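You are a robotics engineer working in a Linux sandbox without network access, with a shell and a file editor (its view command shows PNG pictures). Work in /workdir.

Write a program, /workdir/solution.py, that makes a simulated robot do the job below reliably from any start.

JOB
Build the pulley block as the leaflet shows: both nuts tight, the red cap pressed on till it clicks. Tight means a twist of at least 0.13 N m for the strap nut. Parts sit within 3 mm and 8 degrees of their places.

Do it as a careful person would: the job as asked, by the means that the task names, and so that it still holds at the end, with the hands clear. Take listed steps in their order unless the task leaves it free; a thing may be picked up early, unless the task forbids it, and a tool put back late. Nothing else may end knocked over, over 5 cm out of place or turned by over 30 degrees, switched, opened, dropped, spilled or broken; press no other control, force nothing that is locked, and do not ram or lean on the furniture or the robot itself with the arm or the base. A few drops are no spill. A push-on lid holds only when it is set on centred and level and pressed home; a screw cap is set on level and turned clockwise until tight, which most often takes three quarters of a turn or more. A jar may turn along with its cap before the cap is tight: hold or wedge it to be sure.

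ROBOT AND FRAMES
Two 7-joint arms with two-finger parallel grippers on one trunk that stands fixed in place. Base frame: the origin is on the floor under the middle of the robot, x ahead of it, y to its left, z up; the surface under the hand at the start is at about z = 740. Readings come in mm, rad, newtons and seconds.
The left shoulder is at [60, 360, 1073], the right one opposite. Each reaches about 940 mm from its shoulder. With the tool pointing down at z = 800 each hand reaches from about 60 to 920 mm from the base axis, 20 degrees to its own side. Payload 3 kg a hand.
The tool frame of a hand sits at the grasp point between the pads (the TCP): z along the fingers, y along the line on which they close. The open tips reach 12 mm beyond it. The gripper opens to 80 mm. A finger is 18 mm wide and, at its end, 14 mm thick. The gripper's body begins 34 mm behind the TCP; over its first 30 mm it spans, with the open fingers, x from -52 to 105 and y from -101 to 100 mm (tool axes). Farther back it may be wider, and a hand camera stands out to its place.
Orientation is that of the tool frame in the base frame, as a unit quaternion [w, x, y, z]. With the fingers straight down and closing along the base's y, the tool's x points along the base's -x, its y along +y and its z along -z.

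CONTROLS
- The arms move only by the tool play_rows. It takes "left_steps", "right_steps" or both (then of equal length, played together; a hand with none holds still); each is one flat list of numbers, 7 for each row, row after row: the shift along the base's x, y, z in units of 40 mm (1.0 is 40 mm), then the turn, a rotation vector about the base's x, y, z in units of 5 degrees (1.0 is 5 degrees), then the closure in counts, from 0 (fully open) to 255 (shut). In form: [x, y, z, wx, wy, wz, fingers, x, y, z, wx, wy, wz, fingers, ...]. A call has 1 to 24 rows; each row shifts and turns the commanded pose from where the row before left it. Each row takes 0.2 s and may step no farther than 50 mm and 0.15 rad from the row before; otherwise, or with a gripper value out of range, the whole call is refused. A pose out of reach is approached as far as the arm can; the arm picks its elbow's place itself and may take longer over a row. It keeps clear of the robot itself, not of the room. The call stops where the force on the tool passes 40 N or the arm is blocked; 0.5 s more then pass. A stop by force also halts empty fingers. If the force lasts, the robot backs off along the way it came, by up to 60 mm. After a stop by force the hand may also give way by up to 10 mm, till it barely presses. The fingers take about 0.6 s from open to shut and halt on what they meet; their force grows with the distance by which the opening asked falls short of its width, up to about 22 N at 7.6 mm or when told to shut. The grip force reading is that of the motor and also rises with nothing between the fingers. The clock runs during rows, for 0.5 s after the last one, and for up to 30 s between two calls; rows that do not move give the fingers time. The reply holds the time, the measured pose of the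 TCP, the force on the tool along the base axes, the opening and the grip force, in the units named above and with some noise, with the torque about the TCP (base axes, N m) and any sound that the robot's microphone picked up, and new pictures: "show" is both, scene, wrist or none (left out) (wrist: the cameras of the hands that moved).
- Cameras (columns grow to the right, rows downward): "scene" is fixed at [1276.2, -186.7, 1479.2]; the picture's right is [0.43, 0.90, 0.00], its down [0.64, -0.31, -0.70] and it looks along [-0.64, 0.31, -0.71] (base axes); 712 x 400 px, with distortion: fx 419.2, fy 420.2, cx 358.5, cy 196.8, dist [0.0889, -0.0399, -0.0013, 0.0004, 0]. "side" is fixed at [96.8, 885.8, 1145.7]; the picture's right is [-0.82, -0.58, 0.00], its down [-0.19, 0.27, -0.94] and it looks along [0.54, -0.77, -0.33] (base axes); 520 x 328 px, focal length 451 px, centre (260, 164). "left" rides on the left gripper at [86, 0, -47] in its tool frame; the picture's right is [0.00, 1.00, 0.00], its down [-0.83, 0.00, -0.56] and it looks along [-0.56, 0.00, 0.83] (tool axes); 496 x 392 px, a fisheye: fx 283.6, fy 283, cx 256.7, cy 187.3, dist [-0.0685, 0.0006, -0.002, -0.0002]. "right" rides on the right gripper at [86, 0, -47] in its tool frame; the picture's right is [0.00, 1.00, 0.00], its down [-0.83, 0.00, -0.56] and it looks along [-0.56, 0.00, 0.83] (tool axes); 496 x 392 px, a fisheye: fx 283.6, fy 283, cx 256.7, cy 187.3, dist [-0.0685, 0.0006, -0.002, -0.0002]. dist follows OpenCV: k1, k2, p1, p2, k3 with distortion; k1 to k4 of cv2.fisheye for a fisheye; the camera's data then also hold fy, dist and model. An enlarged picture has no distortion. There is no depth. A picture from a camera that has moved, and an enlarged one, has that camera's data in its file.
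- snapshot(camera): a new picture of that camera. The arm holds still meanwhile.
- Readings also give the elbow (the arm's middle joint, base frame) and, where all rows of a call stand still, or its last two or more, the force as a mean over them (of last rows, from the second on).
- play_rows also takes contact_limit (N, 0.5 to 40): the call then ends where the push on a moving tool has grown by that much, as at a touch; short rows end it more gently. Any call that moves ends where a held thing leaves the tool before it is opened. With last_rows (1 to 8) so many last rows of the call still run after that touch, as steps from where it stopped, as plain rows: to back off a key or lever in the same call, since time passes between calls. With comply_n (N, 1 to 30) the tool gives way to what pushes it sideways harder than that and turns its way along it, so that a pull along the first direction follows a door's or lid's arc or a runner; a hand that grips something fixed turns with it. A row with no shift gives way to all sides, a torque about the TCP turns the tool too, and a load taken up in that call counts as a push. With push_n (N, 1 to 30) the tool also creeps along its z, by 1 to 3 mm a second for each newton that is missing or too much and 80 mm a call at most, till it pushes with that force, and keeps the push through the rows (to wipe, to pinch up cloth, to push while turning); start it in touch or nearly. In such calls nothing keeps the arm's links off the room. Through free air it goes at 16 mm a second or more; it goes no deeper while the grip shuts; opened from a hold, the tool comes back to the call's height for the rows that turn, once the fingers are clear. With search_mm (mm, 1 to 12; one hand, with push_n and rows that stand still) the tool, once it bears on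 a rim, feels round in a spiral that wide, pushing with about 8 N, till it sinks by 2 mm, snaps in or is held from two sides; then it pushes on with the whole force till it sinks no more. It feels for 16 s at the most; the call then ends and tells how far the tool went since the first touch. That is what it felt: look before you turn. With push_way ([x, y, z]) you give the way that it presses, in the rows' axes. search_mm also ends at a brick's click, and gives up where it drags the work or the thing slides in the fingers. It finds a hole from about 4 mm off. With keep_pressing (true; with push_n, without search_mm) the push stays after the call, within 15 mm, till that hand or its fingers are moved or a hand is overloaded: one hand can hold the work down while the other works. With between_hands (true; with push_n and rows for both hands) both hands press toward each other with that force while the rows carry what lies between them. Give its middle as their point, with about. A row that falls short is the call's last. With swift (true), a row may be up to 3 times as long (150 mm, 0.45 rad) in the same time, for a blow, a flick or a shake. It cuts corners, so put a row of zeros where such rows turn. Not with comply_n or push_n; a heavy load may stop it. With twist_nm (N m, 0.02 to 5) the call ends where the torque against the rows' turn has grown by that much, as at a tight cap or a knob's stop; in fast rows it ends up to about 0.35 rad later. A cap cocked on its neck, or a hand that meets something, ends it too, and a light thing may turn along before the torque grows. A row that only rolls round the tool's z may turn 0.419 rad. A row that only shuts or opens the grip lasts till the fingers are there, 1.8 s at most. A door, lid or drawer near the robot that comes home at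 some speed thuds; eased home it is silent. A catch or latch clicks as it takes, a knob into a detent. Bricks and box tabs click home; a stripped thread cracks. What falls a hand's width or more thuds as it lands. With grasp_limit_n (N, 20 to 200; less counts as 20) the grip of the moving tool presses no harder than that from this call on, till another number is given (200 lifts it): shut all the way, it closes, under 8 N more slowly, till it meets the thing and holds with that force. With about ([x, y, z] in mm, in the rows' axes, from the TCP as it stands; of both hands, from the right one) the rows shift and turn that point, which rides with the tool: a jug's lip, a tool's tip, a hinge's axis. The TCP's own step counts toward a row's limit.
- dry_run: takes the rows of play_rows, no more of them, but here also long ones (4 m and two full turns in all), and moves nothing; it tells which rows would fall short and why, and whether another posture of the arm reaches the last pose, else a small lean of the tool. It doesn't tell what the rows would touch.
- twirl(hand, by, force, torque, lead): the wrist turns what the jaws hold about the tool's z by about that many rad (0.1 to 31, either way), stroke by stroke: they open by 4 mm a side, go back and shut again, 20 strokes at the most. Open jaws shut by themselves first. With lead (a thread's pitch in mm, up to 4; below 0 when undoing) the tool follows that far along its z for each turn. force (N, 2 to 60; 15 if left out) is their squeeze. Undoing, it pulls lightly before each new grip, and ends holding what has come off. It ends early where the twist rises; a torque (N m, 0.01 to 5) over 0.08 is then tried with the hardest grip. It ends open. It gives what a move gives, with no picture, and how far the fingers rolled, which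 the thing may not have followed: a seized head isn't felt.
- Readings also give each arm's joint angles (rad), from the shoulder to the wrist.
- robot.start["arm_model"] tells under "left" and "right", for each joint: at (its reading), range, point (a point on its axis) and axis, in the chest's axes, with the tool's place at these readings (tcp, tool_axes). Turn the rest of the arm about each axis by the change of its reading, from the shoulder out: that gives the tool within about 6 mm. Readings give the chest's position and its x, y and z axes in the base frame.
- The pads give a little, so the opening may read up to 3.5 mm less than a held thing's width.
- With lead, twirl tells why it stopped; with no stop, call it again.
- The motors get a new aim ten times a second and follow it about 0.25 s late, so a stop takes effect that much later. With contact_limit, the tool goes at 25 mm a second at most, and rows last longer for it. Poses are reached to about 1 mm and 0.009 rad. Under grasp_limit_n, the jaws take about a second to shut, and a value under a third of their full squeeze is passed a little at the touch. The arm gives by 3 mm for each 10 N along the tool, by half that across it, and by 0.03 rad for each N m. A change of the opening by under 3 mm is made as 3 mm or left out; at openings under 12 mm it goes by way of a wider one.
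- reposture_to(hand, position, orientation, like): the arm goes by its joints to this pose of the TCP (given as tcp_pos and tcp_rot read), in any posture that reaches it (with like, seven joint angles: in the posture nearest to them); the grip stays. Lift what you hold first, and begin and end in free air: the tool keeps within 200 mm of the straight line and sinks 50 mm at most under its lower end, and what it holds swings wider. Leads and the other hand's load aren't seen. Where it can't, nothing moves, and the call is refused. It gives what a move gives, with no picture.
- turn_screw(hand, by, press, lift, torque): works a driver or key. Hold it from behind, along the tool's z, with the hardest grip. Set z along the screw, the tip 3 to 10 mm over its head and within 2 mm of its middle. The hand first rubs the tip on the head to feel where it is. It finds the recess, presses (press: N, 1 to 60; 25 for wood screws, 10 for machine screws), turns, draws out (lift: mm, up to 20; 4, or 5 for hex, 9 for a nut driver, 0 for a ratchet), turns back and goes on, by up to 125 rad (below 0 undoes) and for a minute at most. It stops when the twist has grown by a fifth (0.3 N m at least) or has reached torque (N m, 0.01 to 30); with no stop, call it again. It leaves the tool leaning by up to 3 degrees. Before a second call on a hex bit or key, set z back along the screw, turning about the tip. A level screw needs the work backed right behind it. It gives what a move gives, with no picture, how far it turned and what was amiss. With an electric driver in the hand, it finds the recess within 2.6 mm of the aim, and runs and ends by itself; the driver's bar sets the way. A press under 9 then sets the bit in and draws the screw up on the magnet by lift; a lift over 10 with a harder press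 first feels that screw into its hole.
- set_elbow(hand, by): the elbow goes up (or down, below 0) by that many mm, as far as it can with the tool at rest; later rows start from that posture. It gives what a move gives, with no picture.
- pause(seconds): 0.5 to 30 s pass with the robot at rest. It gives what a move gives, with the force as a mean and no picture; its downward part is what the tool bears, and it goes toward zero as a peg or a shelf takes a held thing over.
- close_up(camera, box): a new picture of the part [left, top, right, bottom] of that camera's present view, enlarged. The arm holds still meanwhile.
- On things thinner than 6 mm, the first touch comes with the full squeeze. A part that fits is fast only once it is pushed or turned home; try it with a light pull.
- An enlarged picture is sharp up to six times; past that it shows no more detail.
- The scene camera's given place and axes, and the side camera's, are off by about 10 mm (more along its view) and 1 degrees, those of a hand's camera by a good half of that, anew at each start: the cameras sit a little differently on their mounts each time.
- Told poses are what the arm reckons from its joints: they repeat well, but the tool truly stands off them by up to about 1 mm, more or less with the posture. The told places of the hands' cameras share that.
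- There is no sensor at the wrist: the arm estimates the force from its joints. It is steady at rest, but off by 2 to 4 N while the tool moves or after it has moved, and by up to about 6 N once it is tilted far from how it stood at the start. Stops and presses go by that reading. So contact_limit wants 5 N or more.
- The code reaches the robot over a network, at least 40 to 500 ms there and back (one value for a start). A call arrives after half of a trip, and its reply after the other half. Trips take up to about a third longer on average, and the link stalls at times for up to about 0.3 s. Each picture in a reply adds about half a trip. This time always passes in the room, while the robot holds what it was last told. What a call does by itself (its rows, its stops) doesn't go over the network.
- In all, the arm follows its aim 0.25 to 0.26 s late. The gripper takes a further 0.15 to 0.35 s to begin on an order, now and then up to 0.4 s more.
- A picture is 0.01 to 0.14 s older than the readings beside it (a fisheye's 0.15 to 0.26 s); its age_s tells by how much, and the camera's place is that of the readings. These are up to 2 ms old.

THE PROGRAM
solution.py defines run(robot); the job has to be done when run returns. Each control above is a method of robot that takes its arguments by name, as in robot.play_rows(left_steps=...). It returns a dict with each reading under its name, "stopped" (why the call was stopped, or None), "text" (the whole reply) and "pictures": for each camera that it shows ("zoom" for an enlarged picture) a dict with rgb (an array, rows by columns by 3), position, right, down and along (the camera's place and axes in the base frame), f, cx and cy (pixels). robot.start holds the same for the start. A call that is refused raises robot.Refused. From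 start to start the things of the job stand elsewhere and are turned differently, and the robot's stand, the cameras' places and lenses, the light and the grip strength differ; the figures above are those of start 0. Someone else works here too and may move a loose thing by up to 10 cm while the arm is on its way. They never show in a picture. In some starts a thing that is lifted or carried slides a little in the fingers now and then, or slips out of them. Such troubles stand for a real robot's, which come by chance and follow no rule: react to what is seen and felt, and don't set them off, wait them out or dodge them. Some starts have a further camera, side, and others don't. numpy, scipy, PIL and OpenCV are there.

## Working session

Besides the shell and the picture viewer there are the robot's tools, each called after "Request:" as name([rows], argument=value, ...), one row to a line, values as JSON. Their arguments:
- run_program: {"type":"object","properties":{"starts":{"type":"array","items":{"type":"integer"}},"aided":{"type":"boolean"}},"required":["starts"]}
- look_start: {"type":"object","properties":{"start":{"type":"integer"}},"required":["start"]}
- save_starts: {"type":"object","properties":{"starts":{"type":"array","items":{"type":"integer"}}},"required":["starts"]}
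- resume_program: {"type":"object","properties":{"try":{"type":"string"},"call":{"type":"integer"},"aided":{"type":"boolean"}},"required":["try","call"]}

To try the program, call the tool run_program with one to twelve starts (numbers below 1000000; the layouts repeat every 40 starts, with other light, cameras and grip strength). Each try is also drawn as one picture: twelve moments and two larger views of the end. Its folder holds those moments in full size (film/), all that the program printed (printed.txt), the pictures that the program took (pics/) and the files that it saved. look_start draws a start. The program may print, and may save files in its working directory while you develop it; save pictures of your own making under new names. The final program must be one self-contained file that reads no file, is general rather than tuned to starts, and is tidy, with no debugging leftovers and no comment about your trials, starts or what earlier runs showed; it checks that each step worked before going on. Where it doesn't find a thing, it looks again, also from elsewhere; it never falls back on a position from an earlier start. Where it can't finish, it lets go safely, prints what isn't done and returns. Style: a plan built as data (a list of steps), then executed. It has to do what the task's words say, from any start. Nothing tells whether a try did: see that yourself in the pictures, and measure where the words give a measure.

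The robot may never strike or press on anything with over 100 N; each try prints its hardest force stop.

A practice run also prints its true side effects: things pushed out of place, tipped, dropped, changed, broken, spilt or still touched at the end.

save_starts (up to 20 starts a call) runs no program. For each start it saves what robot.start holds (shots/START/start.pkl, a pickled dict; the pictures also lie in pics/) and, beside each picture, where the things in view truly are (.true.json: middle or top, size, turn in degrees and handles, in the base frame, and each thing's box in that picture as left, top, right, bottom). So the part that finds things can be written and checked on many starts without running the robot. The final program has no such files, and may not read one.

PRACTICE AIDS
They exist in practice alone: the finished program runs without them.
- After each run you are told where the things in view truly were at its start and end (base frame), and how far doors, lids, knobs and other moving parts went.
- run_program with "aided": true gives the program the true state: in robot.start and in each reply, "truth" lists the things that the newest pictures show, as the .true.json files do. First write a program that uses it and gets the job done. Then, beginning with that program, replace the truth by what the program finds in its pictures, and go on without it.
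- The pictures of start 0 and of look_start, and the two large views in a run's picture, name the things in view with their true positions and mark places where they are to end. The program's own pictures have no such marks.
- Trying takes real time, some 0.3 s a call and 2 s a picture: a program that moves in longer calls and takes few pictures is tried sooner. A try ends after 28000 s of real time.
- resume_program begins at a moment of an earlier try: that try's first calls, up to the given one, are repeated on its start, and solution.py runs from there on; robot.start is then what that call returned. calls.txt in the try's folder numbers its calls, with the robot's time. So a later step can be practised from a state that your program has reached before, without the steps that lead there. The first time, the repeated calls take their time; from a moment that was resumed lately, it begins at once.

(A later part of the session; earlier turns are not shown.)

```bash
cd /workdir && ls && wc -l src/*.py kit.py && cat build.sh && cat dev/tracer.py && nproc && free -g
```

```text
__pycache__
build.sh
dev
kit.py
lib.py
mont.py
pics
py
runs
shots
solution.py
src
start0
truth.py
    96 src/a_geometry.py
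   111 src/b_shapes.py
   159 src/c_parts.py
   227 src/d_vision.py
   186 src/e_arm.py
   102 src/f_bench.py
   163 src/g_finding.py
    69 src/h_terrain.py
   212 src/i_planning.py
   185 src/j_scout.py
   227 src/k_builder.py
  1737 kit.py
  3474 total
#!/bin/bash
cd /workdir; cat src/*.py > kit.py
"""Dev wrapper: logs what the kit does."""
import kit, pickle, sys, time, traceback, numpy as np, cv2, resource
from kit import *
from dv import draw, sheet
from plan1 import desc, text
NAMES={id(k.shape):n for n,k in KINDS.items()}|{id(getattr(kit,n)):n for n in('PINS','TIPS','FOOT','JIG','MAT','STAND')}
LOG=open('trace.txt','w'); REC=open('fits.pkl','wb'); S=dict(link=None,calls=0,pics=0,ims=[],ctx='',b=None,step='')
def log(*a):
    t=S['link'].readings.get('time_s',0) if S['link'] else 0
    print('%4d %6.1f'%(S['calls'],t),*a,file=LOG,flush=True)
def f(v,n=1): return '['+' '.join('%.*f'%(n,x) for x in np.ravel(v))+']'
def wrap_(owner,name,after=None,before=None,ctx=None):
    real=getattr(owner,name)
    def w(*a,**k):
        old=S['ctx']
        if ctx: S['ctx']=ctx
        pre=before(*a,**k) if before else None
        try: r=real(*a,**k)
        except Lost as e:
            if ctx or name=='check_hold': log('LOST in',name,f(e.place,0))
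            raise
        finally: S['ctx']=old
        if after: after(r,pre,*a,**k)
        return r
    setattr(owner,name,w)
real_call=Link.call
def call(self,control,**a):
    S['link']=self; r=real_call(self,control,**a); S['calls']+=1
    if control=='close_up': S['pics']+=1; r['pictures']['zoom']['n']=S['pics']
    side=a.get('hand') or ('left' if 'left_steps' in a else 'right' if 'right_steps' in a else None)
    opts={k:v for k,v in a.items() if not k.endswith('steps') and k!='hand'}
    if side and (opts or r.get('stopped') or r.get('heard') or 'out of reach' in r['text'] or S['ctx']=='press'):
        log('   ',control,side[0],opts,'tcp',f(r[side+'_tcp_pos']),'F',f(r[side+'_force']),'w',r[side+'_width'],'STOP:'+r['stopped'][:150] if r.get('stopped') else '','HEARD:%s'%r['heard'] if r.get('heard') else '','rolled %s'%r['fingers rolled'] if 'fingers rolled' in r else '','OUT OF REACH' if 'out of reach' in r['text'] else '')
    if side and 'out of reach' in r['text'] and control!='reposture_to': i=r['text'].find('out of reach'); log('      ',r['text'][i+45:].split('\n')[0][:140])
    if side and (np.abs(np.array(r[side+'_joint angles'])[[0,2]]).sum()>2.3 or 'out of reach' in r['text']): log('       JOINTS',side,f(r[side+'_joint angles'],2),f(r[side+'_tcp_pos'],0))
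    return r
Link.call=call
real_view=View.__init__
def vinit(self,p,*a): real_view(self,p,*a); self.n=p.get('n')
View.__init__=vinit
real_occ=kit.occluder
def occ(solids,tool=None,width=0.0):
    h=real_occ(solids,tool,width); h.args=([(NAMES[id(s)],T) for s,T in solids],tool,width); return h
kit.occluder=occ
def vdict(v): return {k:x for k,x in v.__dict__.items() if k not in('rgb','slopes','layers')}
def a_align(r,_,view,shape,guesses,reach,spread,hidden=None):
    if S['ctx'] in('','survey'): return
    n=NAMES[id(shape)]; g=guesses[0]
    pickle.dump(dict(ctx=S['ctx'],step=S['step'],view=vdict(view),shape=n,guesses=guesses,reach=reach,spread=spread,hidden=hidden and hidden.args,pose=r.pose,support=r.support),REC); REC.flush()
    log('     fit',S['ctx'],n,'pic',view.n,'sup %.2f'%r.support,'d',f(carry(r.pose,shape.middle)-carry(g,shape.middle)),'rot',f(np.degrees(rotvec(r.pose[:3,:3]@g[:3,:3].T))))
    S['ims'].append(cv2.imencode('.jpg',draw(view,shape,r.pose,hidden,size=200,text='%s %s\n%d %.2f'%(S['ctx'],n,view.n,r.support),crop=n!='PINS'))[1])
wrap_(kit,'align',a_align)
def a_ident(r,_,view,point,bench,names): pickle.dump(dict(ctx='identify',view=vdict(view),point=point,score=r[0],shape=r[1].name,pose=r[1].pose,mat=bench.mat),REC); log('     seen',r[1].name,'%.2f'%r[0],f(r[1].middle,0),'tilt %.0f'%r[1].tilt,'pic',view.n)
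wrap_(kit,'identify',a_ident)
wrap_(kit,'fit_mount',lambda r,_,*a:log('mount sup %.2f'%r.support,f(r.pose[:3,3]),'%.1f'%heading(r.pose[:3,0]),f(r.mount[:3,3])))
B=Builder
wrap_(B,'survey',lambda r,_,s,*a,**k:log('survey done; missing',dict(s.bench.missing()),'cpu %.0f'%time.process_time()),ctx='survey')
wrap_(B,'take_bearings',lambda r,_,s:pickle.dump(dict(ctx='bench',mat=s.bench.mat,parts=[(p.name,p.pose) for p in s.bench.loose]),REC))
wrap_(B,'examine',ctx='examine'); wrap_(B,'measure_load',ctx='load'); wrap_(B,'measure_pins',lambda r,_,s,a:log('     base',f(s.bench.base[:3,3]),'%.1f'%heading(s.bench.base[:3,0])),ctx='pins'); wrap_(B,'check_hold'); wrap_(B,'press',ctx='press')
def a_insp(r,_,s,arm,step,*a,**k):
    off=inverse(s.bench.base@step.place)@r.pose; log('  SEAT',step.name,f(off[:3,3]),'tilt %.1f yaw %.1f'%(r.tilt,heading(off[:3,0])))
wrap_(B,'inspect',a_insp,ctx='inspect')
wrap_(B,'fetch',lambda r,_,s,*a,**k:log('  fetch',text(r)+' w %.1f g %.0f'%(r.arm.width,r.arm.reading('grip_force')) if r else 'FAILED'))
wrap_(B,'bring',lambda r,_,s,m,step:log('  bring',r,'bottom %.1f'%(m.arm.held().pose[2,3]-s.bench.base[2,3]),'lat',f((m.arm.held().pose-s.bench.base@step.place)[:2,3])))
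def b_step(s,step): S['step']='%d %s'%(PLAN.index(step),step.name); log('STEP',S['step'],'cpu %.0f'%time.process_time())
wrap_(B,'carry_out',before=b_step)
def run(robot):
    t=time.time()
    try: kit.run(robot)
    except Exception: print(traceback.format_exc()[-1500:])
    finally:
        print('at',S['step'],'calls',S['calls'],'pics',S['pics'],'cpu %.0f real %.0f MB %d'%(time.process_time(),time.time()-t,resource.getrusage(0).ru_maxrss/1024))
        for k in range(0,len(S['ims']),48): sheet([cv2.imdecode(i,1) for i in S['ims'][k:k+48]],8,'fits%d.jpg'%(k//48))
2
               total        used        free      shared  buff/cache   available
Mem:               3           0           3           0           0           3
Swap:              0           0           0
```

```bash
cd /workdir && cat src/a_geometry.py src/b_shapes.py src/c_parts.py
```

```text
"""Builds the pulley block of the leaflet with two arms and their hand cameras.

Lengths are in mm and poses are 4 x 4 matrices. The frame of a part has its origin in the middle of its
underside and its z along its bore.
"""
import contextlib
import functools
import itertools
from collections import Counter
from dataclasses import dataclass, field

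import cv2
import numpy as np
from scipy.spatial import ConvexHull
from scipy.spatial.transform import Rotation

# ---------------------------------------------------------------- poses

UP = np.array([0.0, 0.0, 1.0])


def unit(v):
    v = np.asarray(v, float)
    return v / np.maximum(np.linalg.norm(v, axis=-1, keepdims=True), 1e-12)


def pose(at=(0, 0, 0), turn=None):
    T = np.eye(4)
    T[:3, 3] = at
    if turn is not None:
        T[:3, :3] = turn
    return T


def about(axis, degrees):
    return Rotation.from_rotvec(unit(axis) * np.radians(degrees)).as_matrix()


def rotvec(R):
    return Rotation.from_matrix(R).as_rotvec()


def inverse(T):
    return pose(-T[:3, :3].T @ T[:3, 3], T[:3, :3].T)


def carry(T, points):
    return np.asarray(points, float) @ T[:3, :3].T + T[:3, 3]


def carry_all(poses, points):
    """The points as each of a stack of poses carries them."""
    return points @ poses[:, :3, :3].transpose(0, 2, 1) + poses[:, None, :3, 3]


def shifted(T, by):
    moved = np.array(T)
    moved[..., :3, 3] += by
    return moved


def twisted(T, twist):
    """T shifted by the first three numbers and turned about its origin by the last three."""
    return pose(T[:3, 3] + twist[:3], Rotation.from_rotvec(twist[3:]).as_matrix() @ T[:3, :3])


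def swing(a, b):
    """The shortest turn that takes direction a to direction b."""
    axis = np.cross(a, b)
    if np.linalg.norm(axis) < 1e-9:
        axis = np.cross(a, [0.3, 0.5, 0.8])
    return about(axis, angle(a, b))


def angle(a, b):
    return float(np.degrees(np.arccos(np.clip(unit(a) @ unit(b), -1, 1))))


def heading(v):
    return np.degrees(np.arctan2(v[..., 1], v[..., 0]))


def lean(T):
    """The angle between the tool's z and straight down, for a pose or a stack of poses."""
    return np.degrees(np.arccos(np.clip(-T[..., 2, 2], -1, 1)))


def wrap(degrees, period=360):
    return (degrees + period / 2) % period - period / 2


def hand_turn(yaw=0.0, pitch=0.0, roll=0.0):
    """Fingers down with the camera toward the robot; a positive pitch lowers the camera."""
    return about(UP, yaw) @ about((1, 0, 0), roll) @ about((0, -1, 0), pitch) @ np.diag([-1.0, 1.0, -1.0])


# ---------------------------------------------------------------- shapes


class Wall:
    """A profile of (offset, z) points swept round a point or a convex outline; side -1 makes it a bore."""

    def __init__(self, profile, at=(0, 0), outline=None, side=1, creases=True):
        self.offset, self.z = np.array(profile, float).T
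        self.at, self.side, self.creases, self.outline = np.array(at, float), side, creases, outline
        if outline is None:
            turns = np.linspace(0, 2 * np.pi, 36 if self.offset.max() < 15 else 72, endpoint=False)
            self.outward = np.c_[np.cos(turns), np.sin(turns)]
            self.path = 0 * self.outward + self.at
        else:
            along = unit(np.roll(outline, -1, 0) - np.roll(outline, 1, 0))
            self.outward = np.c_[along[:, 1], -along[:, 0]]
            self.path = outline + self.at
        self.support = (self.path * self.outward).sum(1)

    def gap(self, points):
        if self.outline is None:
            out = np.hypot(points[..., 0] - self.at[0], points[..., 1] - self.at[1])
        else:
            out = (points[..., :2] @ self.outward[::2].T - self.support[::2]).max(-1)
        return self.side * (out - np.interp(points[..., 2], self.z, self.offset))

    def samples(self):
        """Rows of point, tangent, the normals of the two faces that meet there, and whether they form a crease."""
        out = np.c_[self.outward, np.zeros(len(self.path))]
        along = np.cross(UP, out)
        rings = [np.c_[self.path + o * self.outward, np.full(len(out), z)] for o, z in zip(self.offset, self.z)]
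        slopes = unit(np.c_[np.diff(self.z), -np.diff(self.offset)]) * self.side
        faces = [0 * out - UP] + [a * out + b * UP for a, b in slopes] + [0 * out + UP]
        rows = []
        for ring, below, above in zip(rings, faces, faces[1:]):
            crease = self.creases & ((below * above).sum(1) < 0.9)
            rows.append(np.c_[ring, along, below, above, crease])
        for low, high, face in zip(rings, rings[1:], faces[1:]):
            count = int(np.linalg.norm(high[0] - low[0]) / 1.2) if self.side > 0 else 0
            before, after = face + np.roll(face, 1, 0), face + np.roll(face, -1, 0)
            for share in (np.arange(count) + 0.5) / max(count, 1):
                rows.append(np.c_[low + share * (high - low), unit(high - low), before, after, np.zeros(len(out))])
        return np.vstack(rows)


class Shape:
    """A solid made of pieces, each an outer wall followed by its bores."""

    def __init__(self, *pieces):
        self.pieces = pieces
        rows = np.vstack([wall.samples() for piece in pieces for wall in piece])
        self.points, self.tangents, self.face_a, self.face_b = (rows[:, k:k + 3] for k in (0, 3, 6, 9))
        self.crease = rows[:, 12] > 0
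        self.low, self.high = self.points.min(0), self.points.max(0)
        self.middle = (self.low + self.high) / 2
        self.radius = np.linalg.norm(self.points - self.middle, axis=1).max()
        outer = [piece[0].samples()[:, :3] for piece in pieces]
        self.hulls = [points[ConvexHull(points).vertices] for points in outer]
        outer = np.vstack(outer)
        self.skin = outer[np.unique(np.round(outer / 3), axis=0, return_index=True)[1]]

    def gap(self, points):
        """Roughly the distance to the solid, below zero inside."""
        z = points[..., 2]
        return np.min([np.max([piece[0].z[0] - z, z - piece[0].z[-1]] + [wall.gap(points) for wall in piece], 0)
                       for piece in self.pieces], 0)

    def edges(self, eye):
        """Points and tangents of the creases and contours that can be seen from eye."""
        sight = eye - self.points
        a, b = (self.face_a * sight).sum(1) > 0, (self.face_b * sight).sum(1) > 0
        keep = np.flatnonzero((a != b) | (self.crease & a))
        steps = np.geomspace(0.4, 2 * self.radius, 14)
        rays = self.points[keep, None] + unit(sight[keep])[:, None] * steps[:, None]
        keep = keep[self.gap(rays).min(1) > -0.1]
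        return self.points[keep], self.tangents[keep]


def barrel(radius, height, chamfer, at=(0, 0)):
    return Wall([(radius - chamfer, 0), (radius, chamfer), (radius, height - chamfer), (radius - chamfer, height)], at)


def bore(radius, height, chamfer, at=(0, 0)):
    return Wall([(radius + chamfer, 0), (radius, chamfer), (radius, height - chamfer), (radius + chamfer, height)],
                at, side=-1)


def evenly(outline, count=96):
    closed = np.vstack([outline, outline[:1]])
    run = np.r_[0, np.cumsum(np.linalg.norm(np.diff(closed, axis=0), axis=1))]
    at = np.linspace(0, run[-1], count, endpoint=False)
    return np.c_[np.interp(at, run, closed[:, 0]), np.interp(at, run, closed[:, 1])]


def mirrored(*corners, count=96):
    """The outline whose corners in the first quadrant are given, anticlockwise."""
    half = np.vstack([corners, np.array(corners)[::-1] * [-1, 1]])
    return evenly(np.vstack([half, -half]), count)


def oval(half_length, half_width, power):
    t = np.linspace(0, 2 * np.pi, 720, endpoint=False)
    c = np.c_[np.cos(t), np.sin(t)]
    return evenly(np.sign(c) * np.abs(c) ** (2 / power) * [half_length, half_width])


def stadium(half_length, radius):
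    t = np.linspace(0, 2 * np.pi, 180, endpoint=False) + 0.01
    return evenly(np.c_[radius * np.cos(t) + np.sign(np.cos(t)) * (half_length - radius), radius * np.sin(t)])


# ---------------------------------------------------------------- the parts

PIN_SPACING = 44.0


def tube(radius, height, hole):
    return Shape([barrel(radius, height, 0.5), bore(hole, height, 0.5)])


def plate(outline, height, edge):
    rim = Wall([(-edge, 0), (0, edge), (0, height - edge), (-edge, height)], outline=outline)
    return Shape([rim, bore(5.5, height, 0.4)] + [bore(3.55, height, 0.4, (x, 0)) for x in (PIN_SPACING, -PIN_SPACING)])


def eye(middle, radius, wire):
    t, corners = np.linspace(-np.pi / 2, np.pi / 2, 9), np.radians(np.arange(0, 360, 30))
    loop = evenly(radius * np.c_[np.cos(corners), np.sin(corners)], 72)
    ring = [Wall(np.c_[side * wire * np.cos(t), 7.5 + wire * np.sin(t)], (middle, 0), loop, side, creases=False)
            for side in (1, -1)]
    neck = Wall([(0, 5.2), (0, 9.8)], (12.5, 0), evenly(oval(5.5, 4.9, 20), 40))
    return Shape([barrel(9, 15, 0.5), bore(3.4, 15, 0.5)], ring, [neck])


@dataclass(frozen=True, eq=False)
class Grip:
    """A way to hold a part: the pads close to width along the y of frame, on a band that runs along its z."""
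    width: float
    band: float
    frame: np.ndarray
    cost: float = 0.0
    aside: float = 0.0  # a hand that stands off the middle by this much draws the part over as it shuts

    @property
    def opening(self):
        return min(self.width + 9 + 2 * abs(self.aside), 80)


def round_grips(width, low, high, length=None):
    """Across the bore; a part of this length may lie on its side, and be held by its ends or from rim to rim."""
    grips = [Grip(width, high - low, pose((low + high) / 2 * UP), abs(aside) * 0.6, aside)
             for aside in ((0, -14, 14, -24, 24) if length else (0,))]
    for skew, cost in ((90, 8), (45, 14), (-45, 14)) if length else ():
        turn = about((0, 1, 0), -90) @ about(UP, skew)
        grips.append(Grip(abs(turn[1, 1]) * width + abs(turn[2, 1]) * length, 10, pose(length / 2 * UP, turn), cost))
    return grips


def plate_grips(width, height, places, asides):
    return [Grip(width, height, pose((x, 0, height / 2)), abs(x) / 10 + 8 * bool(aside) + abs(aside) / 3, aside)
            for x in sorted({*places, *np.negative(places)}) for aside in sorted({*asides, *np.negative(asides)})]


def eye_grips(middle, radius):
    """By the boss, by the ring, or from end to end."""
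    return [*(Grip(18, 15, pose((0, 0, 7.5), about(UP, yaw)), abs(yaw) / 10) for yaw in range(-45, 46, 15)),
            Grip(2 * radius, 5, pose((middle, 0, 7.5)), 14),
            Grip(middle + radius + 9, 5, pose(((middle + radius - 9) / 2, 0, 7.5), about(UP, 90)), 14)]


@dataclass(frozen=True, eq=False)
class Kind:
    shape: Shape
    colour: str
    grips: list
    rests: tuple = (0,)  # the tilts about its y at which it may lie
    round: bool = True
    flips: bool = True  # either face may be the top

    @property
    def flat(self):
        return not self.round and len(self.shape.pieces) == 1

    @property
    def sides(self):
        """The changes of its frame that bring each face to the top that may be there."""
        return [np.eye(4), pose(self.shape.high[2] * UP, about((1, 0, 0), 180))][:1 + self.flips]


SHEAVE = Shape([Wall([(28, 0), (28, 1.7), (23.5, 7), (28, 12.3), (28, 14)]), bore(8.4, 14, 1.0)])
NUT = Shape([Wall([(7.5, 0), (7.5, 6.5), (10.6, 6.51), (10.6, 17)]), Wall([(3.2, 0), (3.2, 17)], side=-1)])
CAP = Shape([Wall([(9.5, 0), (9.5, 11.8), (0.1, 14.2)]), Wall([(5, 0), (5, 10), (0.1, 10.01)], side=-1)])
CHEEK, STRAP = plate(oval(63, 29.5, 2.56), 7, 0.6), plate(stadium(55, 11), 4, 0.4)
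KINDS = {
    "bush": Kind(tube(8, 14.4, 5.4), "brass", round_grips(16, 0, 14.4, 14.4), (0, 90)),
    "spacer": Kind(tube(9, 15, 3.4), "black", round_grips(18, 0, 15, 15), (0, 90)),
    "washer": Kind(tube(12, 4, 5.4), "brass", round_grips(24, 0, 4)),
    "sheave": Kind(SHEAVE, "pale", round_grips(56, 0, 14), (0, 12)),
    "nut": Kind(NUT, "brass", round_grips(21.2, 6.5, 17, 17), (0, 90, 180), flips=False),
    "cap": Kind(CAP, "red", round_grips(19, 3, 11.8, 14), (0, 90, 180), flips=False),
    "cheek": Kind(CHEEK, "teak", plate_grips(59, 7, (0, 22), (0, 6)), round=False),
    "strap": Kind(STRAP, "pale", plate_grips(22, 4, (0, 20, 34, 42), (0, 12, 24)), round=False),
    "large eye": Kind(eye(33, 14, 3.5), "pale", eye_grips(33, 17.5), (-2, 6), round=False),
    "small eye": Kind(eye(27, 8, 2.5), "pale", eye_grips(27, 10.5), (0, 11), round=False),
}

# The base stands in a jig on a mat. The frame of the mat lies on its top, under the centre pin, with x away from the
# robot. The frame of the base is the same but for its x, which runs along the row of pins to the left.
MAT_TOP, MAT_THICKNESS, MAT_HALF = 749.0, 9.0, np.array([160.0, 350.0])
MAT = Shape([Wall([(0, -MAT_THICKNESS), (0, 0)], outline=mirrored(MAT_HALF, count=204))])
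LEAFLET = pose((200, 0, -MAT_THICKNESS), about((0, 1, 0), 25))
LEAFLET_SIZE = np.array([210.0, 300.0])
PIN_TOP = 95.0
PINS, TIPS = (Shape([Wall([(5, low), (5, 92.5), (3.5, PIN_TOP)])],
                    *([Wall([(3, low), (3, 92), (2, 94)], (x, 0))] for x in (PIN_SPACING, -PIN_SPACING)))
              for low in (10.5, 80.5))
FOOT = Shape([Wall([(-0.6, 3.5), (0, 4.1), (0, 9.9), (-0.6, 10.5)], outline=oval(63, 29.5, 2.56))])
JIG = Shape([Wall([(0, 0), (0, 9)], outline=mirrored((73, 21.5), (49.2, 38.9), count=160)),
             Wall([(0, 0), (0, 9)], outline=mirrored((65.5, 16.7), (45.5, 31.3), count=160), side=-1)])
STAND = Shape(*PINS.pieces, *FOOT.pieces, *JIG.pieces)
QUARTER = pose(turn=about(UP, 90))
# Pegs and rests on the mat: x, y, half the length, half the width, height.
RESTS = np.array([(x, 115.5, 3.5, 3.5, 7) for x in (-110, -55, 0)] + [(x, 196, 2, 2, 7) for x in (-103, -41, 21, 83)]
                 + [(25, y, 2, 2, 9) for y in (-105, -165)] + [(85, y, 10, 3, 8) for y in (107, 123)]
                 + [(-49, -138, 18, 4, 4), (-114, -132, 12, 4, 5)] + [(110, y, 15, 3, 8) for y in (-26, 26)]
                 + [(x, y, 22, 4, 8) for x in (-105, 0, 105) for y in (-294, -242)])


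# ---------------------------------------------------------------- the plan


@dataclass(frozen=True)
class Step:
    """A part goes on a pin, with its underside at the height seat and its x turned by heading from that of the base."""
    action: str
    name: str
    pin: float
    seat: float
    heading: float = 0.0

    @property
    def place(self):
        return pose((self.pin, 0, self.seat), about(UP, self.heading))


LEFT, CENTRE, RIGHT = PIN_SPACING, 0.0, -PIN_SPACING
PLAN = [
    Step("thread", "bush", CENTRE, 10.5),
    Step("thread", "sheave", CENTRE, 10.5),
    Step("thread", "spacer", LEFT, 10.5),
    Step("thread", "spacer", RIGHT, 10.5),
    Step("thread", "cheek", CENTRE, 25.5),
    Step("thread", "bush", CENTRE, 32.5),
    Step("thread", "sheave", CENTRE, 32.5),
    Step("thread", "small eye", LEFT, 32.5),
    Step("thread", "large eye", RIGHT, 32.5, heading=180),
    Step("thread", "cheek", CENTRE, 47.5),
    Step("thread", "bush", CENTRE, 54.5),
    Step("thread", "sheave", CENTRE, 54.5),
    Step("thread", "spacer", LEFT, 54.5),
    Step("thread", "spacer", RIGHT, 54.5),
    Step("thread", "cheek", CENTRE, 69.5),
    Step("thread", "strap", CENTRE, 76.5),
    Step("screw", "nut", LEFT, 80.5),
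    Step("screw", "nut", RIGHT, 80.5),
    Step("thread", "washer", CENTRE, 80.5),
    Step("press", "cap", CENTRE, 85.5),
]
```

```bash
cd /workdir && cat src/d_vision.py src/e_arm.py
```

```text
# ---------------------------------------------------------------- pictures

BINS = 8


def camera_pose(picture):
    u, _, vt = np.linalg.svd(np.array([picture["right"], picture["down"], picture["along"]], float).T)
    return pose(picture["position"], u @ vt)


class View:
    """A picture, with the camera's told pose corrected by mount."""

    def __init__(self, picture, mount=np.eye(4)):
        self.told = camera_pose(picture)
        self.pose = self.told @ mount
        self.focal = np.array([picture["f"], picture.get("fy", picture["f"])], float)
        self.centre = np.array([picture["cx"], picture["cy"]], float)
        self.model, self.dist = picture.get("model"), picture.get("dist")
        self.rgb = np.ascontiguousarray(picture["rgb"][..., :3])
        self.size = np.array(self.rgb.shape[1::-1])
        self.forget()

    @property
    def eye(self):
        return self.pose[:3, 3]

    def project(self, points):
        q = carry(inverse(self.pose), points)
        if self.model == "fisheye":
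            r = np.hypot(q[..., 0], q[..., 1]) + 1e-9
            t = np.arctan2(r, q[..., 2])
            flat = q[..., :2] * (t * np.polyval([*self.dist[::-1], 1], t * t) / r)[..., None]
        else:
            flat = q[..., :2] / np.maximum(q[..., 2:], 1e-3)
        return flat * self.focal + self.centre

    def ground(self, pixels, height):
        """Where the rays of these pixels of an enlarged picture meet a level plane."""
        rays = np.c_[(pixels - self.centre) / self.focal, np.ones(len(pixels))] @ self.pose[:3, :3].T
        return self.eye + rays * (height - self.eye[2]) / np.minimum(rays[:, 2:], -1e-3)

    def inside(self, pixels, border=2):
        return ((pixels > border) & (pixels < self.size - 1 - border)).all(-1)

    def rates(self, points):
        """How the pixels of these points move with them: an array of 2 x 3 matrices."""
        here = self.project(points)
        return np.stack([self.project(points + 0.01 * axis) - here for axis in np.eye(3)], -1) / 0.01

    def scale(self, point):
        """Pixels for each mm at this point."""
        return float(np.linalg.svd(self.rates(np.array([point], float))[0], compute_uv=False)[1])

    def colours(self, points):
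        pixels = self.project(points).astype(np.float32)
        flat = pixels.reshape(-1, pixels.shape[-2], 2)
        return cv2.remap(self.rgb, flat, None, cv2.INTER_LINEAR).reshape(*pixels.shape[:-1], 3)

    def gradients(self):
        """The structure tensor of the log colours (trace, and the doubled direction as a vector), in units of grain."""
        if self.slopes is None:
            image = cv2.GaussianBlur(np.log(self.rgb.astype(np.float32) + 30), (0, 0), 1.0)
            gx, gy = (cv2.Scharr(image, cv2.CV_32F, dx, 1 - dx, scale=1 / 32) for dx in (1, 0))
            tensor = np.dstack([(gx * gx + gy * gy).sum(2), (gx * gx - gy * gy).sum(2), 2 * (gx * gy).sum(2)])
            self.slopes = tensor / max(12 * float(np.median(tensor[..., 0])), 4e-4)
        return self.slopes

    def forget(self):
        self.slopes = self.layers = None

    def ridges(self):
        """Thin edges: how sure each is, and the direction across it."""
        tensor = self.gradients()
        power = np.hypot(tensor[..., 1], tensor[..., 2])
        way = np.arctan2(tensor[..., 2], tensor[..., 1]) / 2
        grid = np.dstack(np.meshgrid(*(np.arange(n, dtype=np.float32) for n in self.size)))
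        step = np.dstack([np.cos(way), np.sin(way)])
        sure = power / (power + 1)
        for sign in (1, -1):
            sure *= power >= cv2.remap(power, grid + sign * step, None, cv2.INTER_LINEAR)
        return sure, way

    def edge_maps(self, shrink):
        """For each direction, how near an edge of that direction is (0 to 255), at 1 / shrink of the resolution."""
        if self.layers is None:
            sure, way = self.ridges()
            self.layers = [(255 * sure * np.cos(way - k * np.pi / BINS) ** 12).astype(np.uint8) for k in range(BINS)]
        maps = [cv2.dilate(layer, np.ones((shrink, shrink), np.uint8))[::shrink, ::shrink] for layer in self.layers]
        return np.array([np.maximum(layer, cv2.dilate(layer, np.ones((3, 3), np.uint8)) // 3 * 2) for layer in maps])


def model_edges(view, shape, T, hidden=None):
    """The model's edge points that this view should show, with their pixels and the normals there."""
    points, tangents = shape.edges(carry(inverse(T), view.eye))
    points, tangents = carry(T, points), tangents @ T[:3, :3].T
    if hidden is not None:
        keep = ~hidden(view.eye, points)
        points, tangents = points[keep], tangents[keep]
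    pixels = view.project(points)
    along = unit(view.project(points + 0.01 * tangents) - pixels)
    return points, pixels, np.c_[-along[:, 1], along[:, 0]]


def spot(view, shape, guesses, reach, hidden=None, grain=0.4):
    """Slides the model's edges over the picture, up to reach from each guess; (score, pose), the best first."""
    scale = view.scale(carry(guesses[0], shape.middle))
    shrink = max(1, int(round(grain * scale)))
    far = int(np.ceil(reach * scale / shrink))
    pad = 2 * far + 1
    maps = np.pad(view.edge_maps(shrink), ((0, 0), (pad, pad), (pad, pad)))
    windows = np.lib.stride_tricks.sliding_window_view(maps, (pad, pad), (1, 2))
    found = []
    for T in guesses:
        _, pixels, normals = model_edges(view, shape, T, hidden)
        if len(pixels) < 12:
            continue
        some = np.linspace(0, len(pixels) - 1, min(len(pixels), 160)).astype(int)
        corner = np.clip(np.round(pixels[some] / shrink).astype(int) + pad - far, 0, np.array(windows.shape[2:0:-1]) - 1)
        bins = np.round(np.arctan2(normals[some, 1], normals[some, 0]) / np.pi * BINS).astype(int) % BINS
        score = windows[bins, corner[:, 1], corner[:, 0]].sum(0, np.uint16) / (255 * len(some))
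        row, column = np.unravel_index(score.argmax(), score.shape)
        found.append((float(score.max()), T, (np.array([column, row]) - far) * shrink))
    return sorted(found, key=lambda item: -item[0])


def slid(view, T, point, shift, normal=UP):
    """T moved across normal so that the picture of point moves by shift."""
    target = view.project(point) + shift
    moved = np.array(point, float)
    for _ in range(3):
        rates = np.vstack([view.rates(moved[None])[0], normal])
        moved += np.linalg.solve(rates, np.r_[target - view.project(moved), 0])
    return shifted(T, moved - point)


def crests(view, pixels, normals, reach):
    """Offsets along each normal, and how surely a like-turned edge lies at each."""
    steps = np.arange(-reach, reach + 1, dtype=float)
    line = (pixels[:, None] + normals[:, None] * steps[:, None]).astype(np.float32)
    tensor = cv2.remap(view.gradients(), line, None, cv2.INTER_LINEAR)
    doubled = np.c_[normals[:, 0] ** 2 - normals[:, 1] ** 2, 2 * normals[:, 0] * normals[:, 1]]
    aligned = np.maximum((tensor[..., 1:] * doubled[:, None]).sum(-1), 0)
    height = np.sqrt(aligned)
    before, here, after = height[:, :-2], height[:, 1:-1], height[:, 2:]
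    power = aligned[:, 1:-1]
    sure = ((here > before) & (here >= after)) * power / (power + 1) * (power / (tensor[:, 1:-1, 0] + 1e-6)) ** 2
    return steps[1:-1] + np.clip(0.5 * (after - before) / (2 * here - before - after + 1e-9), -0.5, 0.5), sure


@dataclass
class Fit:
    pose: np.ndarray
    support: float
    mount: np.ndarray = None


def fit_edges(views, shape, T, spread, shifts=None, hidden=None, mount_spread=None, widths=(0.7, 0.5, 0.35, 0.25)):
    """Fits the pose to the edges in the views.

    spread is the doubt in T (three lengths, three angles in degrees, about the shape's middle). Each view may sit
    a little off, as the arm's told pose does; with mount_spread the camera's mount is fitted as well.
    """
    start = centre = T @ pose(shape.middle)
    offset = pose(-shape.middle)
    shifts = np.zeros((len(views), 2)) if shifts is None else np.array(shifts, float)
    scales = [view.scale(centre[:3, 3]) for view in views]
    mount = first_mount = inverse(views[0].told) @ views[0].pose
    to_radians = np.repeat([1, np.pi / 180], 3)
    doubt = np.r_[spread * to_radians, (mount_spread or [1e-4] * 6) * to_radians, np.repeat(scales, 2) * 0.12]
    finest = [max(0.1, 0.9 / scale) for scale in scales]
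    supports = [0.0]
    for width in [*widths, 0.17, 0.12, 0, 0, 0]:
        error = np.r_[centre[:3, 3] - start[:3, 3], rotvec(centre[:3, :3] @ start[:3, :3].T),
                      mount[:3, 3] - first_mount[:3, 3], rotvec(mount[:3, :3] @ first_mount[:3, :3].T), shifts.ravel()]
        normal_matrix, pull = np.diag(doubt ** -2.0), -error / doubt ** 2
        supports = []
        for k, (view, scale) in enumerate(zip(views, scales)):
            points, pixels, normals = model_edges(view, shape, centre @ offset, hidden)
            pixels = pixels + shifts[k]
            keep = view.inside(pixels)
            if keep.sum() < 8:
                supports.append(0.0)
                continue
            points, pixels, normals = points[keep], pixels[keep], normals[keep]
            sigma = max(width, finest[k]) * scale
            offsets, sure = crests(view, pixels, normals, int(3 * sigma) + 2)
            weights = sure * np.exp(-0.5 * (offsets / sigma) ** 2)
            total = weights.sum(1)
            target = (weights * offsets).sum(1) / (total + 1e-9)
            supports.append(float((sure * np.exp(-0.125 * (offsets / sigma) ** 2)).max(1).mean()))
            rate = np.einsum("nij,ni->nj", view.rates(points), normals)
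            rows = np.zeros((len(points), len(doubt)))
            rows[:, :6] = np.c_[rate, np.cross(points - centre[:3, 3], rate)]
            rows[:, 6:12] = -np.c_[rate @ view.told[:3, :3], np.cross(points - view.eye, rate) @ view.told[:3, :3]]
            rows[:, 12 + 2 * k:14 + 2 * k] = normals
            weight = total / (total + 0.15) / (1.5 * sigma) ** 2
            normal_matrix += rows.T @ (rows * weight[:, None])
            pull += rows.T @ (weight * target)
        step = np.linalg.solve(normal_matrix, pull)
        centre = twisted(centre, step[:6])
        shifts += step[12:].reshape(-1, 2)
        if mount_spread:
            mount = twisted(mount, step[6:12])
            for view in views:
                view.pose = view.told @ mount
    return Fit(centre @ offset, float(np.mean(supports)), mount)


def fit_mount(views, shape, T, reach):
    """Fits the camera's mount to views from several sides of one fixed thing, whose height is known."""
    middle, seen = carry(T, shape.middle), []
    for view in views:
        sight = unit(middle - view.eye)
        guesses = [shifted(T, depth * sight) for depth in np.arange(-reach, reach + 1, 6)]
        _, guess, shift = spot(view, shape, guesses, reach, grain=1.2)[0]
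        seen.append(carry(slid(view, guess, carry(guess, shape.middle), shift, sight), shape.middle) - middle)
    rows = np.vstack([np.c_[np.eye(3), -view.pose[:3, :3]] for view in views] + [np.diag([0, 0, 9, 0.2, 0.2, 0.2])])
    solved = np.linalg.lstsq(rows, np.r_[np.ravel(seen), np.zeros(6)], rcond=None)[0]
    T = shifted(T, solved[:3] * [1, 1, 0])
    for view in views:
        view.pose = view.pose @ pose(solved[3:])
    shifts = [spot(view, shape, [T], 4, grain=0.8)[0][2] for view in views]
    return fit_edges(views, shape, T, [5, 5, 0.08, 0.3, 0.3, 2], shifts, mount_spread=[5, 5, 5, 0.7, 0.7, 0.7],
                     widths=(1.5, 1.5, 1, 1, 0.7, 0.5, 0.35, 0.25))


# ---------------------------------------------------------------- the arms

OPENING = 80.0
FOLDED, REACH = 245.0, 718.0  # from the shoulder to the wrist
CAMERA = pose((85, 0, -48), np.array([[0, 1, 0], [-0.827, 0, -0.562], [-0.562, 0, 0.827]]).T)
# Boxes in the tool frame as ranges of x, |y| and z; those of a finger count y from its pad.
FINGER = np.array([[-9, 9, 0, 14.5, -5.5, 12], [-9.5, 9.5, 4, 20, -14, -5.5], [-10.5, 10.5, 9, 26, -34, -14]])
BODY = np.array([[-20, 20, -101, 101, -50, -34], [-24, 24, -101, 101, -75, -50], [-32, 32, -101, 101, -108, -75],
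                 [-52, -20, -17, 17, -82, -44], [75, 112, -14, 14, -85, -46], [20, 90, -6, 6, -100, -66],
                 [-55, 90, -55, 55, -160, -108]])


def hand_gap(points, width):
    """The distance from points in the tool frame to the hand."""
    boxes = np.vstack([FINGER + np.array([0, 0, 1, 1, 0, 0]) * width / 2, BODY])
    p = np.stack([points[..., 0], np.abs(points[..., 1]), points[..., 2]], -1)[..., None, :]
    out = np.maximum(boxes[:, 0::2] - p, p - boxes[:, 1::2])
    return (np.linalg.norm(np.maximum(out, 0), axis=-1) + np.minimum(out.max(-1), 0)).min(-1)


class Link:
    """The robot and its latest readings."""

    def __init__(self, robot):
        self.robot, self.readings, self.sounds = robot, dict(robot.start), []

    def call(self, control, **arguments):
        reply = getattr(self.robot, control)(**arguments)
        self.readings.update(reply)
        self.sounds += [reply["heard"]] if reply.get("heard") else []
        return reply


class Arm:
    """One arm. Rows add up on the commanded pose, which is kept in aim."""

    def __init__(self, link, side):
        self.link, self.side = link, side
        self.sign = 1 if side == "left" else -1
        chest = np.array(link.readings["chest position"], float)
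        self.shoulder = chest + link.robot.start["arm_model"][side]["point"][0] @ np.array(link.readings["chest axes"])
        self.lens = link.robot.start["pictures"][side]
        self.home = pose((540, 520 * self.sign, 1020), hand_turn())
        self.aim, self.opening, self.mount = self.tool, OPENING, np.eye(4)
        self.load = None  # the part that it holds, posed in the tool frame

    def reading(self, name):
        return np.array(self.link.readings[f"{self.side}_{name}"], float)

    @property
    def tool(self):
        return pose(self.reading("tcp_pos"), Rotation.from_quat(np.roll(self.reading("tcp_rot"), -1)).as_matrix())

    @property
    def width(self):
        return float(self.reading("width"))

    def joints(self, T):
        """Where the last two joints stand for a pose, or for a stack of poses."""
        along = T[..., :3, 2]
        last = T[..., :3, 3] - 207 * along
        back = self.shoulder - last
        return last, last + 88 * unit(back - along * (back * along).sum(-1, keepdims=True))

    def stretch(self, T):
        return np.linalg.norm(self.joints(T)[1] - self.shoulder, axis=-1)

    def winding(self, T):
        """How far the last joint is turned from the middle of its range."""
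        return wrap(heading(np.einsum("...ji,...j->...i", T[..., :3, :3], self.shoulder - T[..., :3, 3])) + 45 * self.sign)

    def reaches(self, T):
        stretch, level = self.stretch(T), np.abs(T[..., 2, 1]) < 0.37
        return (FOLDED < stretch) & (stretch < REACH) & (np.abs(self.winding(T)) < 162) & (lean(T) < 50) & level

    def nearest(self, T, folded=FOLDED):
        """T, drawn toward the shoulder or away from it till it is in reach."""
        for _ in range(100):
            stretch = self.stretch(T)
            if folded - 3 < stretch < REACH + 3:
                break
            T = shifted(T, np.copysign(3, stretch - folded) * unit((self.shoulder - T[:3, 3]) * [1, 1, 0]))
        return T

    def at(self, T):
        return np.linalg.norm((self.tool - T)[:3, 3]) < 4 and np.linalg.norm(rotvec(self.tool[:3, :3] @ T[:3, :3].T)) < 0.04

    @property
    def wound(self):
        """Whether the upper arm has turned round about itself, so that the first joint is near its end."""
        return np.abs(self.reading("joint angles")[[0, 2]]).sum() > 3.4

    def unwind(self):
        like = [float(angle) for angle in self.link.robot.start[f"{self.side}_joint angles"]]
        with contextlib.suppress(self.link.robot.Refused):
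            self.link.call("reposture_to", hand=self.side, position=self.reading("tcp_pos").tolist(),
                           orientation=self.reading("tcp_rot").tolist(), like=like)
        self.aim = self.tool

    def wrist(self, T):
        """The tool's lean as a rotation vector, and its yaw counted the way round that the last joint allows."""
        tip = swing(-UP, T[:3, 2])
        near = heading(T[:3, 3] - self.shoulder) - 45 * self.sign + self.winding(T)
        return rotvec(tip), near + wrap(heading(-tip.T @ T[:3, 0]) - near)

    def between(self, start, end, stride, turn=7.5):
        """Poses from start to end, in steps of at most stride mm and turn degrees."""
        (lean_a, yaw_a), (lean_b, yaw_b) = self.wrist(start), self.wrist(end)
        shift = end[:3, 3] - start[:3, 3]
        degrees = np.hypot(np.degrees(np.linalg.norm(lean_b - lean_a)), yaw_b - yaw_a)
        count = int(np.ceil(max(np.linalg.norm(shift) / stride, degrees / turn, 1e-6)))
        return [pose(start[:3, 3] + share * shift, Rotation.from_rotvec(lean_a + share * (lean_b - lean_a)).as_matrix()
                     @ hand_turn(yaw_a + share * (yaw_b - yaw_a))) for share in np.arange(1, count + 1) / count]

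    def steps(self, start, poses):
        closure = round(255 * (1 - self.opening / OPENING))
        rows = [[*(b[:3, 3] - a[:3, 3]) / 40, *np.degrees(rotvec(b[:3, :3] @ a[:3, :3].T)) / 5, closure]
                for a, b in zip([start, *poses], poses)]
        return {f"{self.side}_steps": [float(number) for row in rows for number in row]}

    def play(self, poses, **options):
        """Plays these poses as rows, and ends early at a stop."""
        for first in range(0, len(poses), 24):
            some = poses[first:first + 24]
            reply = self.link.call("play_rows", **self.steps(self.aim, some), **options)
            self.aim = some[-1]
            if reply["stopped"] or "out of reach" in reply["text"]:
                self.aim = self.tool
                break
        return reply

    def settle(self, share=0.4):
        """In free air the tool rests round the commanded pose, so its readings correct the aim kept here."""
        tool = self.tool
        error = np.r_[tool[:3, 3] - self.aim[:3, 3], rotvec(tool[:3, :3] @ self.aim[:3, :3].T)]
        self.aim = tool if np.linalg.norm(error[:3]) > 4 else twisted(self.aim, share * error)

    def follow(self, poses, **options):
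        """Goes through these poses and comes to rest; returns why it was stopped, if it was."""
        stopped = self.play([self.nearest(T) for T in [*poses, poses[-1]]], **options)["stopped"]
        if not options:
            self.settle()
        return stopped

    def move(self, target, stride=25.0, **options):
        return self.follow(self.between(self.aim, target, stride), **options)

    def grip(self, opening, **options):
        self.opening = float(np.clip(opening, 0, OPENING))
        return self.play([self.aim], **options)

    def trim(self, target):
        """Corrects what the tool stands off a pose."""
        for _ in range(3):
            if np.linalg.norm((self.tool - target)[:2, 3]) > 0.35:
                self.move(target)

    def held(self, tool=None):
        return Part(self.load.name, (self.tool if tool is None else tool) @ self.load.pose)

    def hider(self, solids):
        return occluder(solids, self.tool, self.width)

    def camera(self, tool):
        wide = View(self.lens)
        wide.pose = tool @ CAMERA @ self.mount
        return wide

    def sees(self, tool, shape, T, screens):
        """The share of a shape's edges that the camera would see, with the tool at this pose."""
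        wide = self.camera(tool)
        points, pixels, _ = model_edges(wide, shape, T)
        screens = screens + ([(self.load.shape, tool @ self.load.pose)] if self.load else [])
        return (wide.inside(pixels[::3], 25) & ~occluder(screens, tool, self.width)(wide.eye, points[::3])).mean()

    def look(self, point, radius):
        """An enlarged view of the ball with this radius round point."""
        wide = self.camera(self.tool)
        across = swing(UP, point - wide.eye)[:, :2].T
        turns = np.linspace(0, 2 * np.pi, 12)
        pixels = wide.project(point + radius * np.c_[np.cos(turns), np.sin(turns)] @ across)
        low = np.clip(pixels.min(0), 0, wide.size - 30)
        box = [*low, *np.clip(pixels.max(0), low + 25, wide.size - 1)]
        reply = self.link.call("close_up", camera=self.side, box=[int(round(edge)) for edge in box])
        return View(reply["pictures"]["zoom"], self.mount)
```

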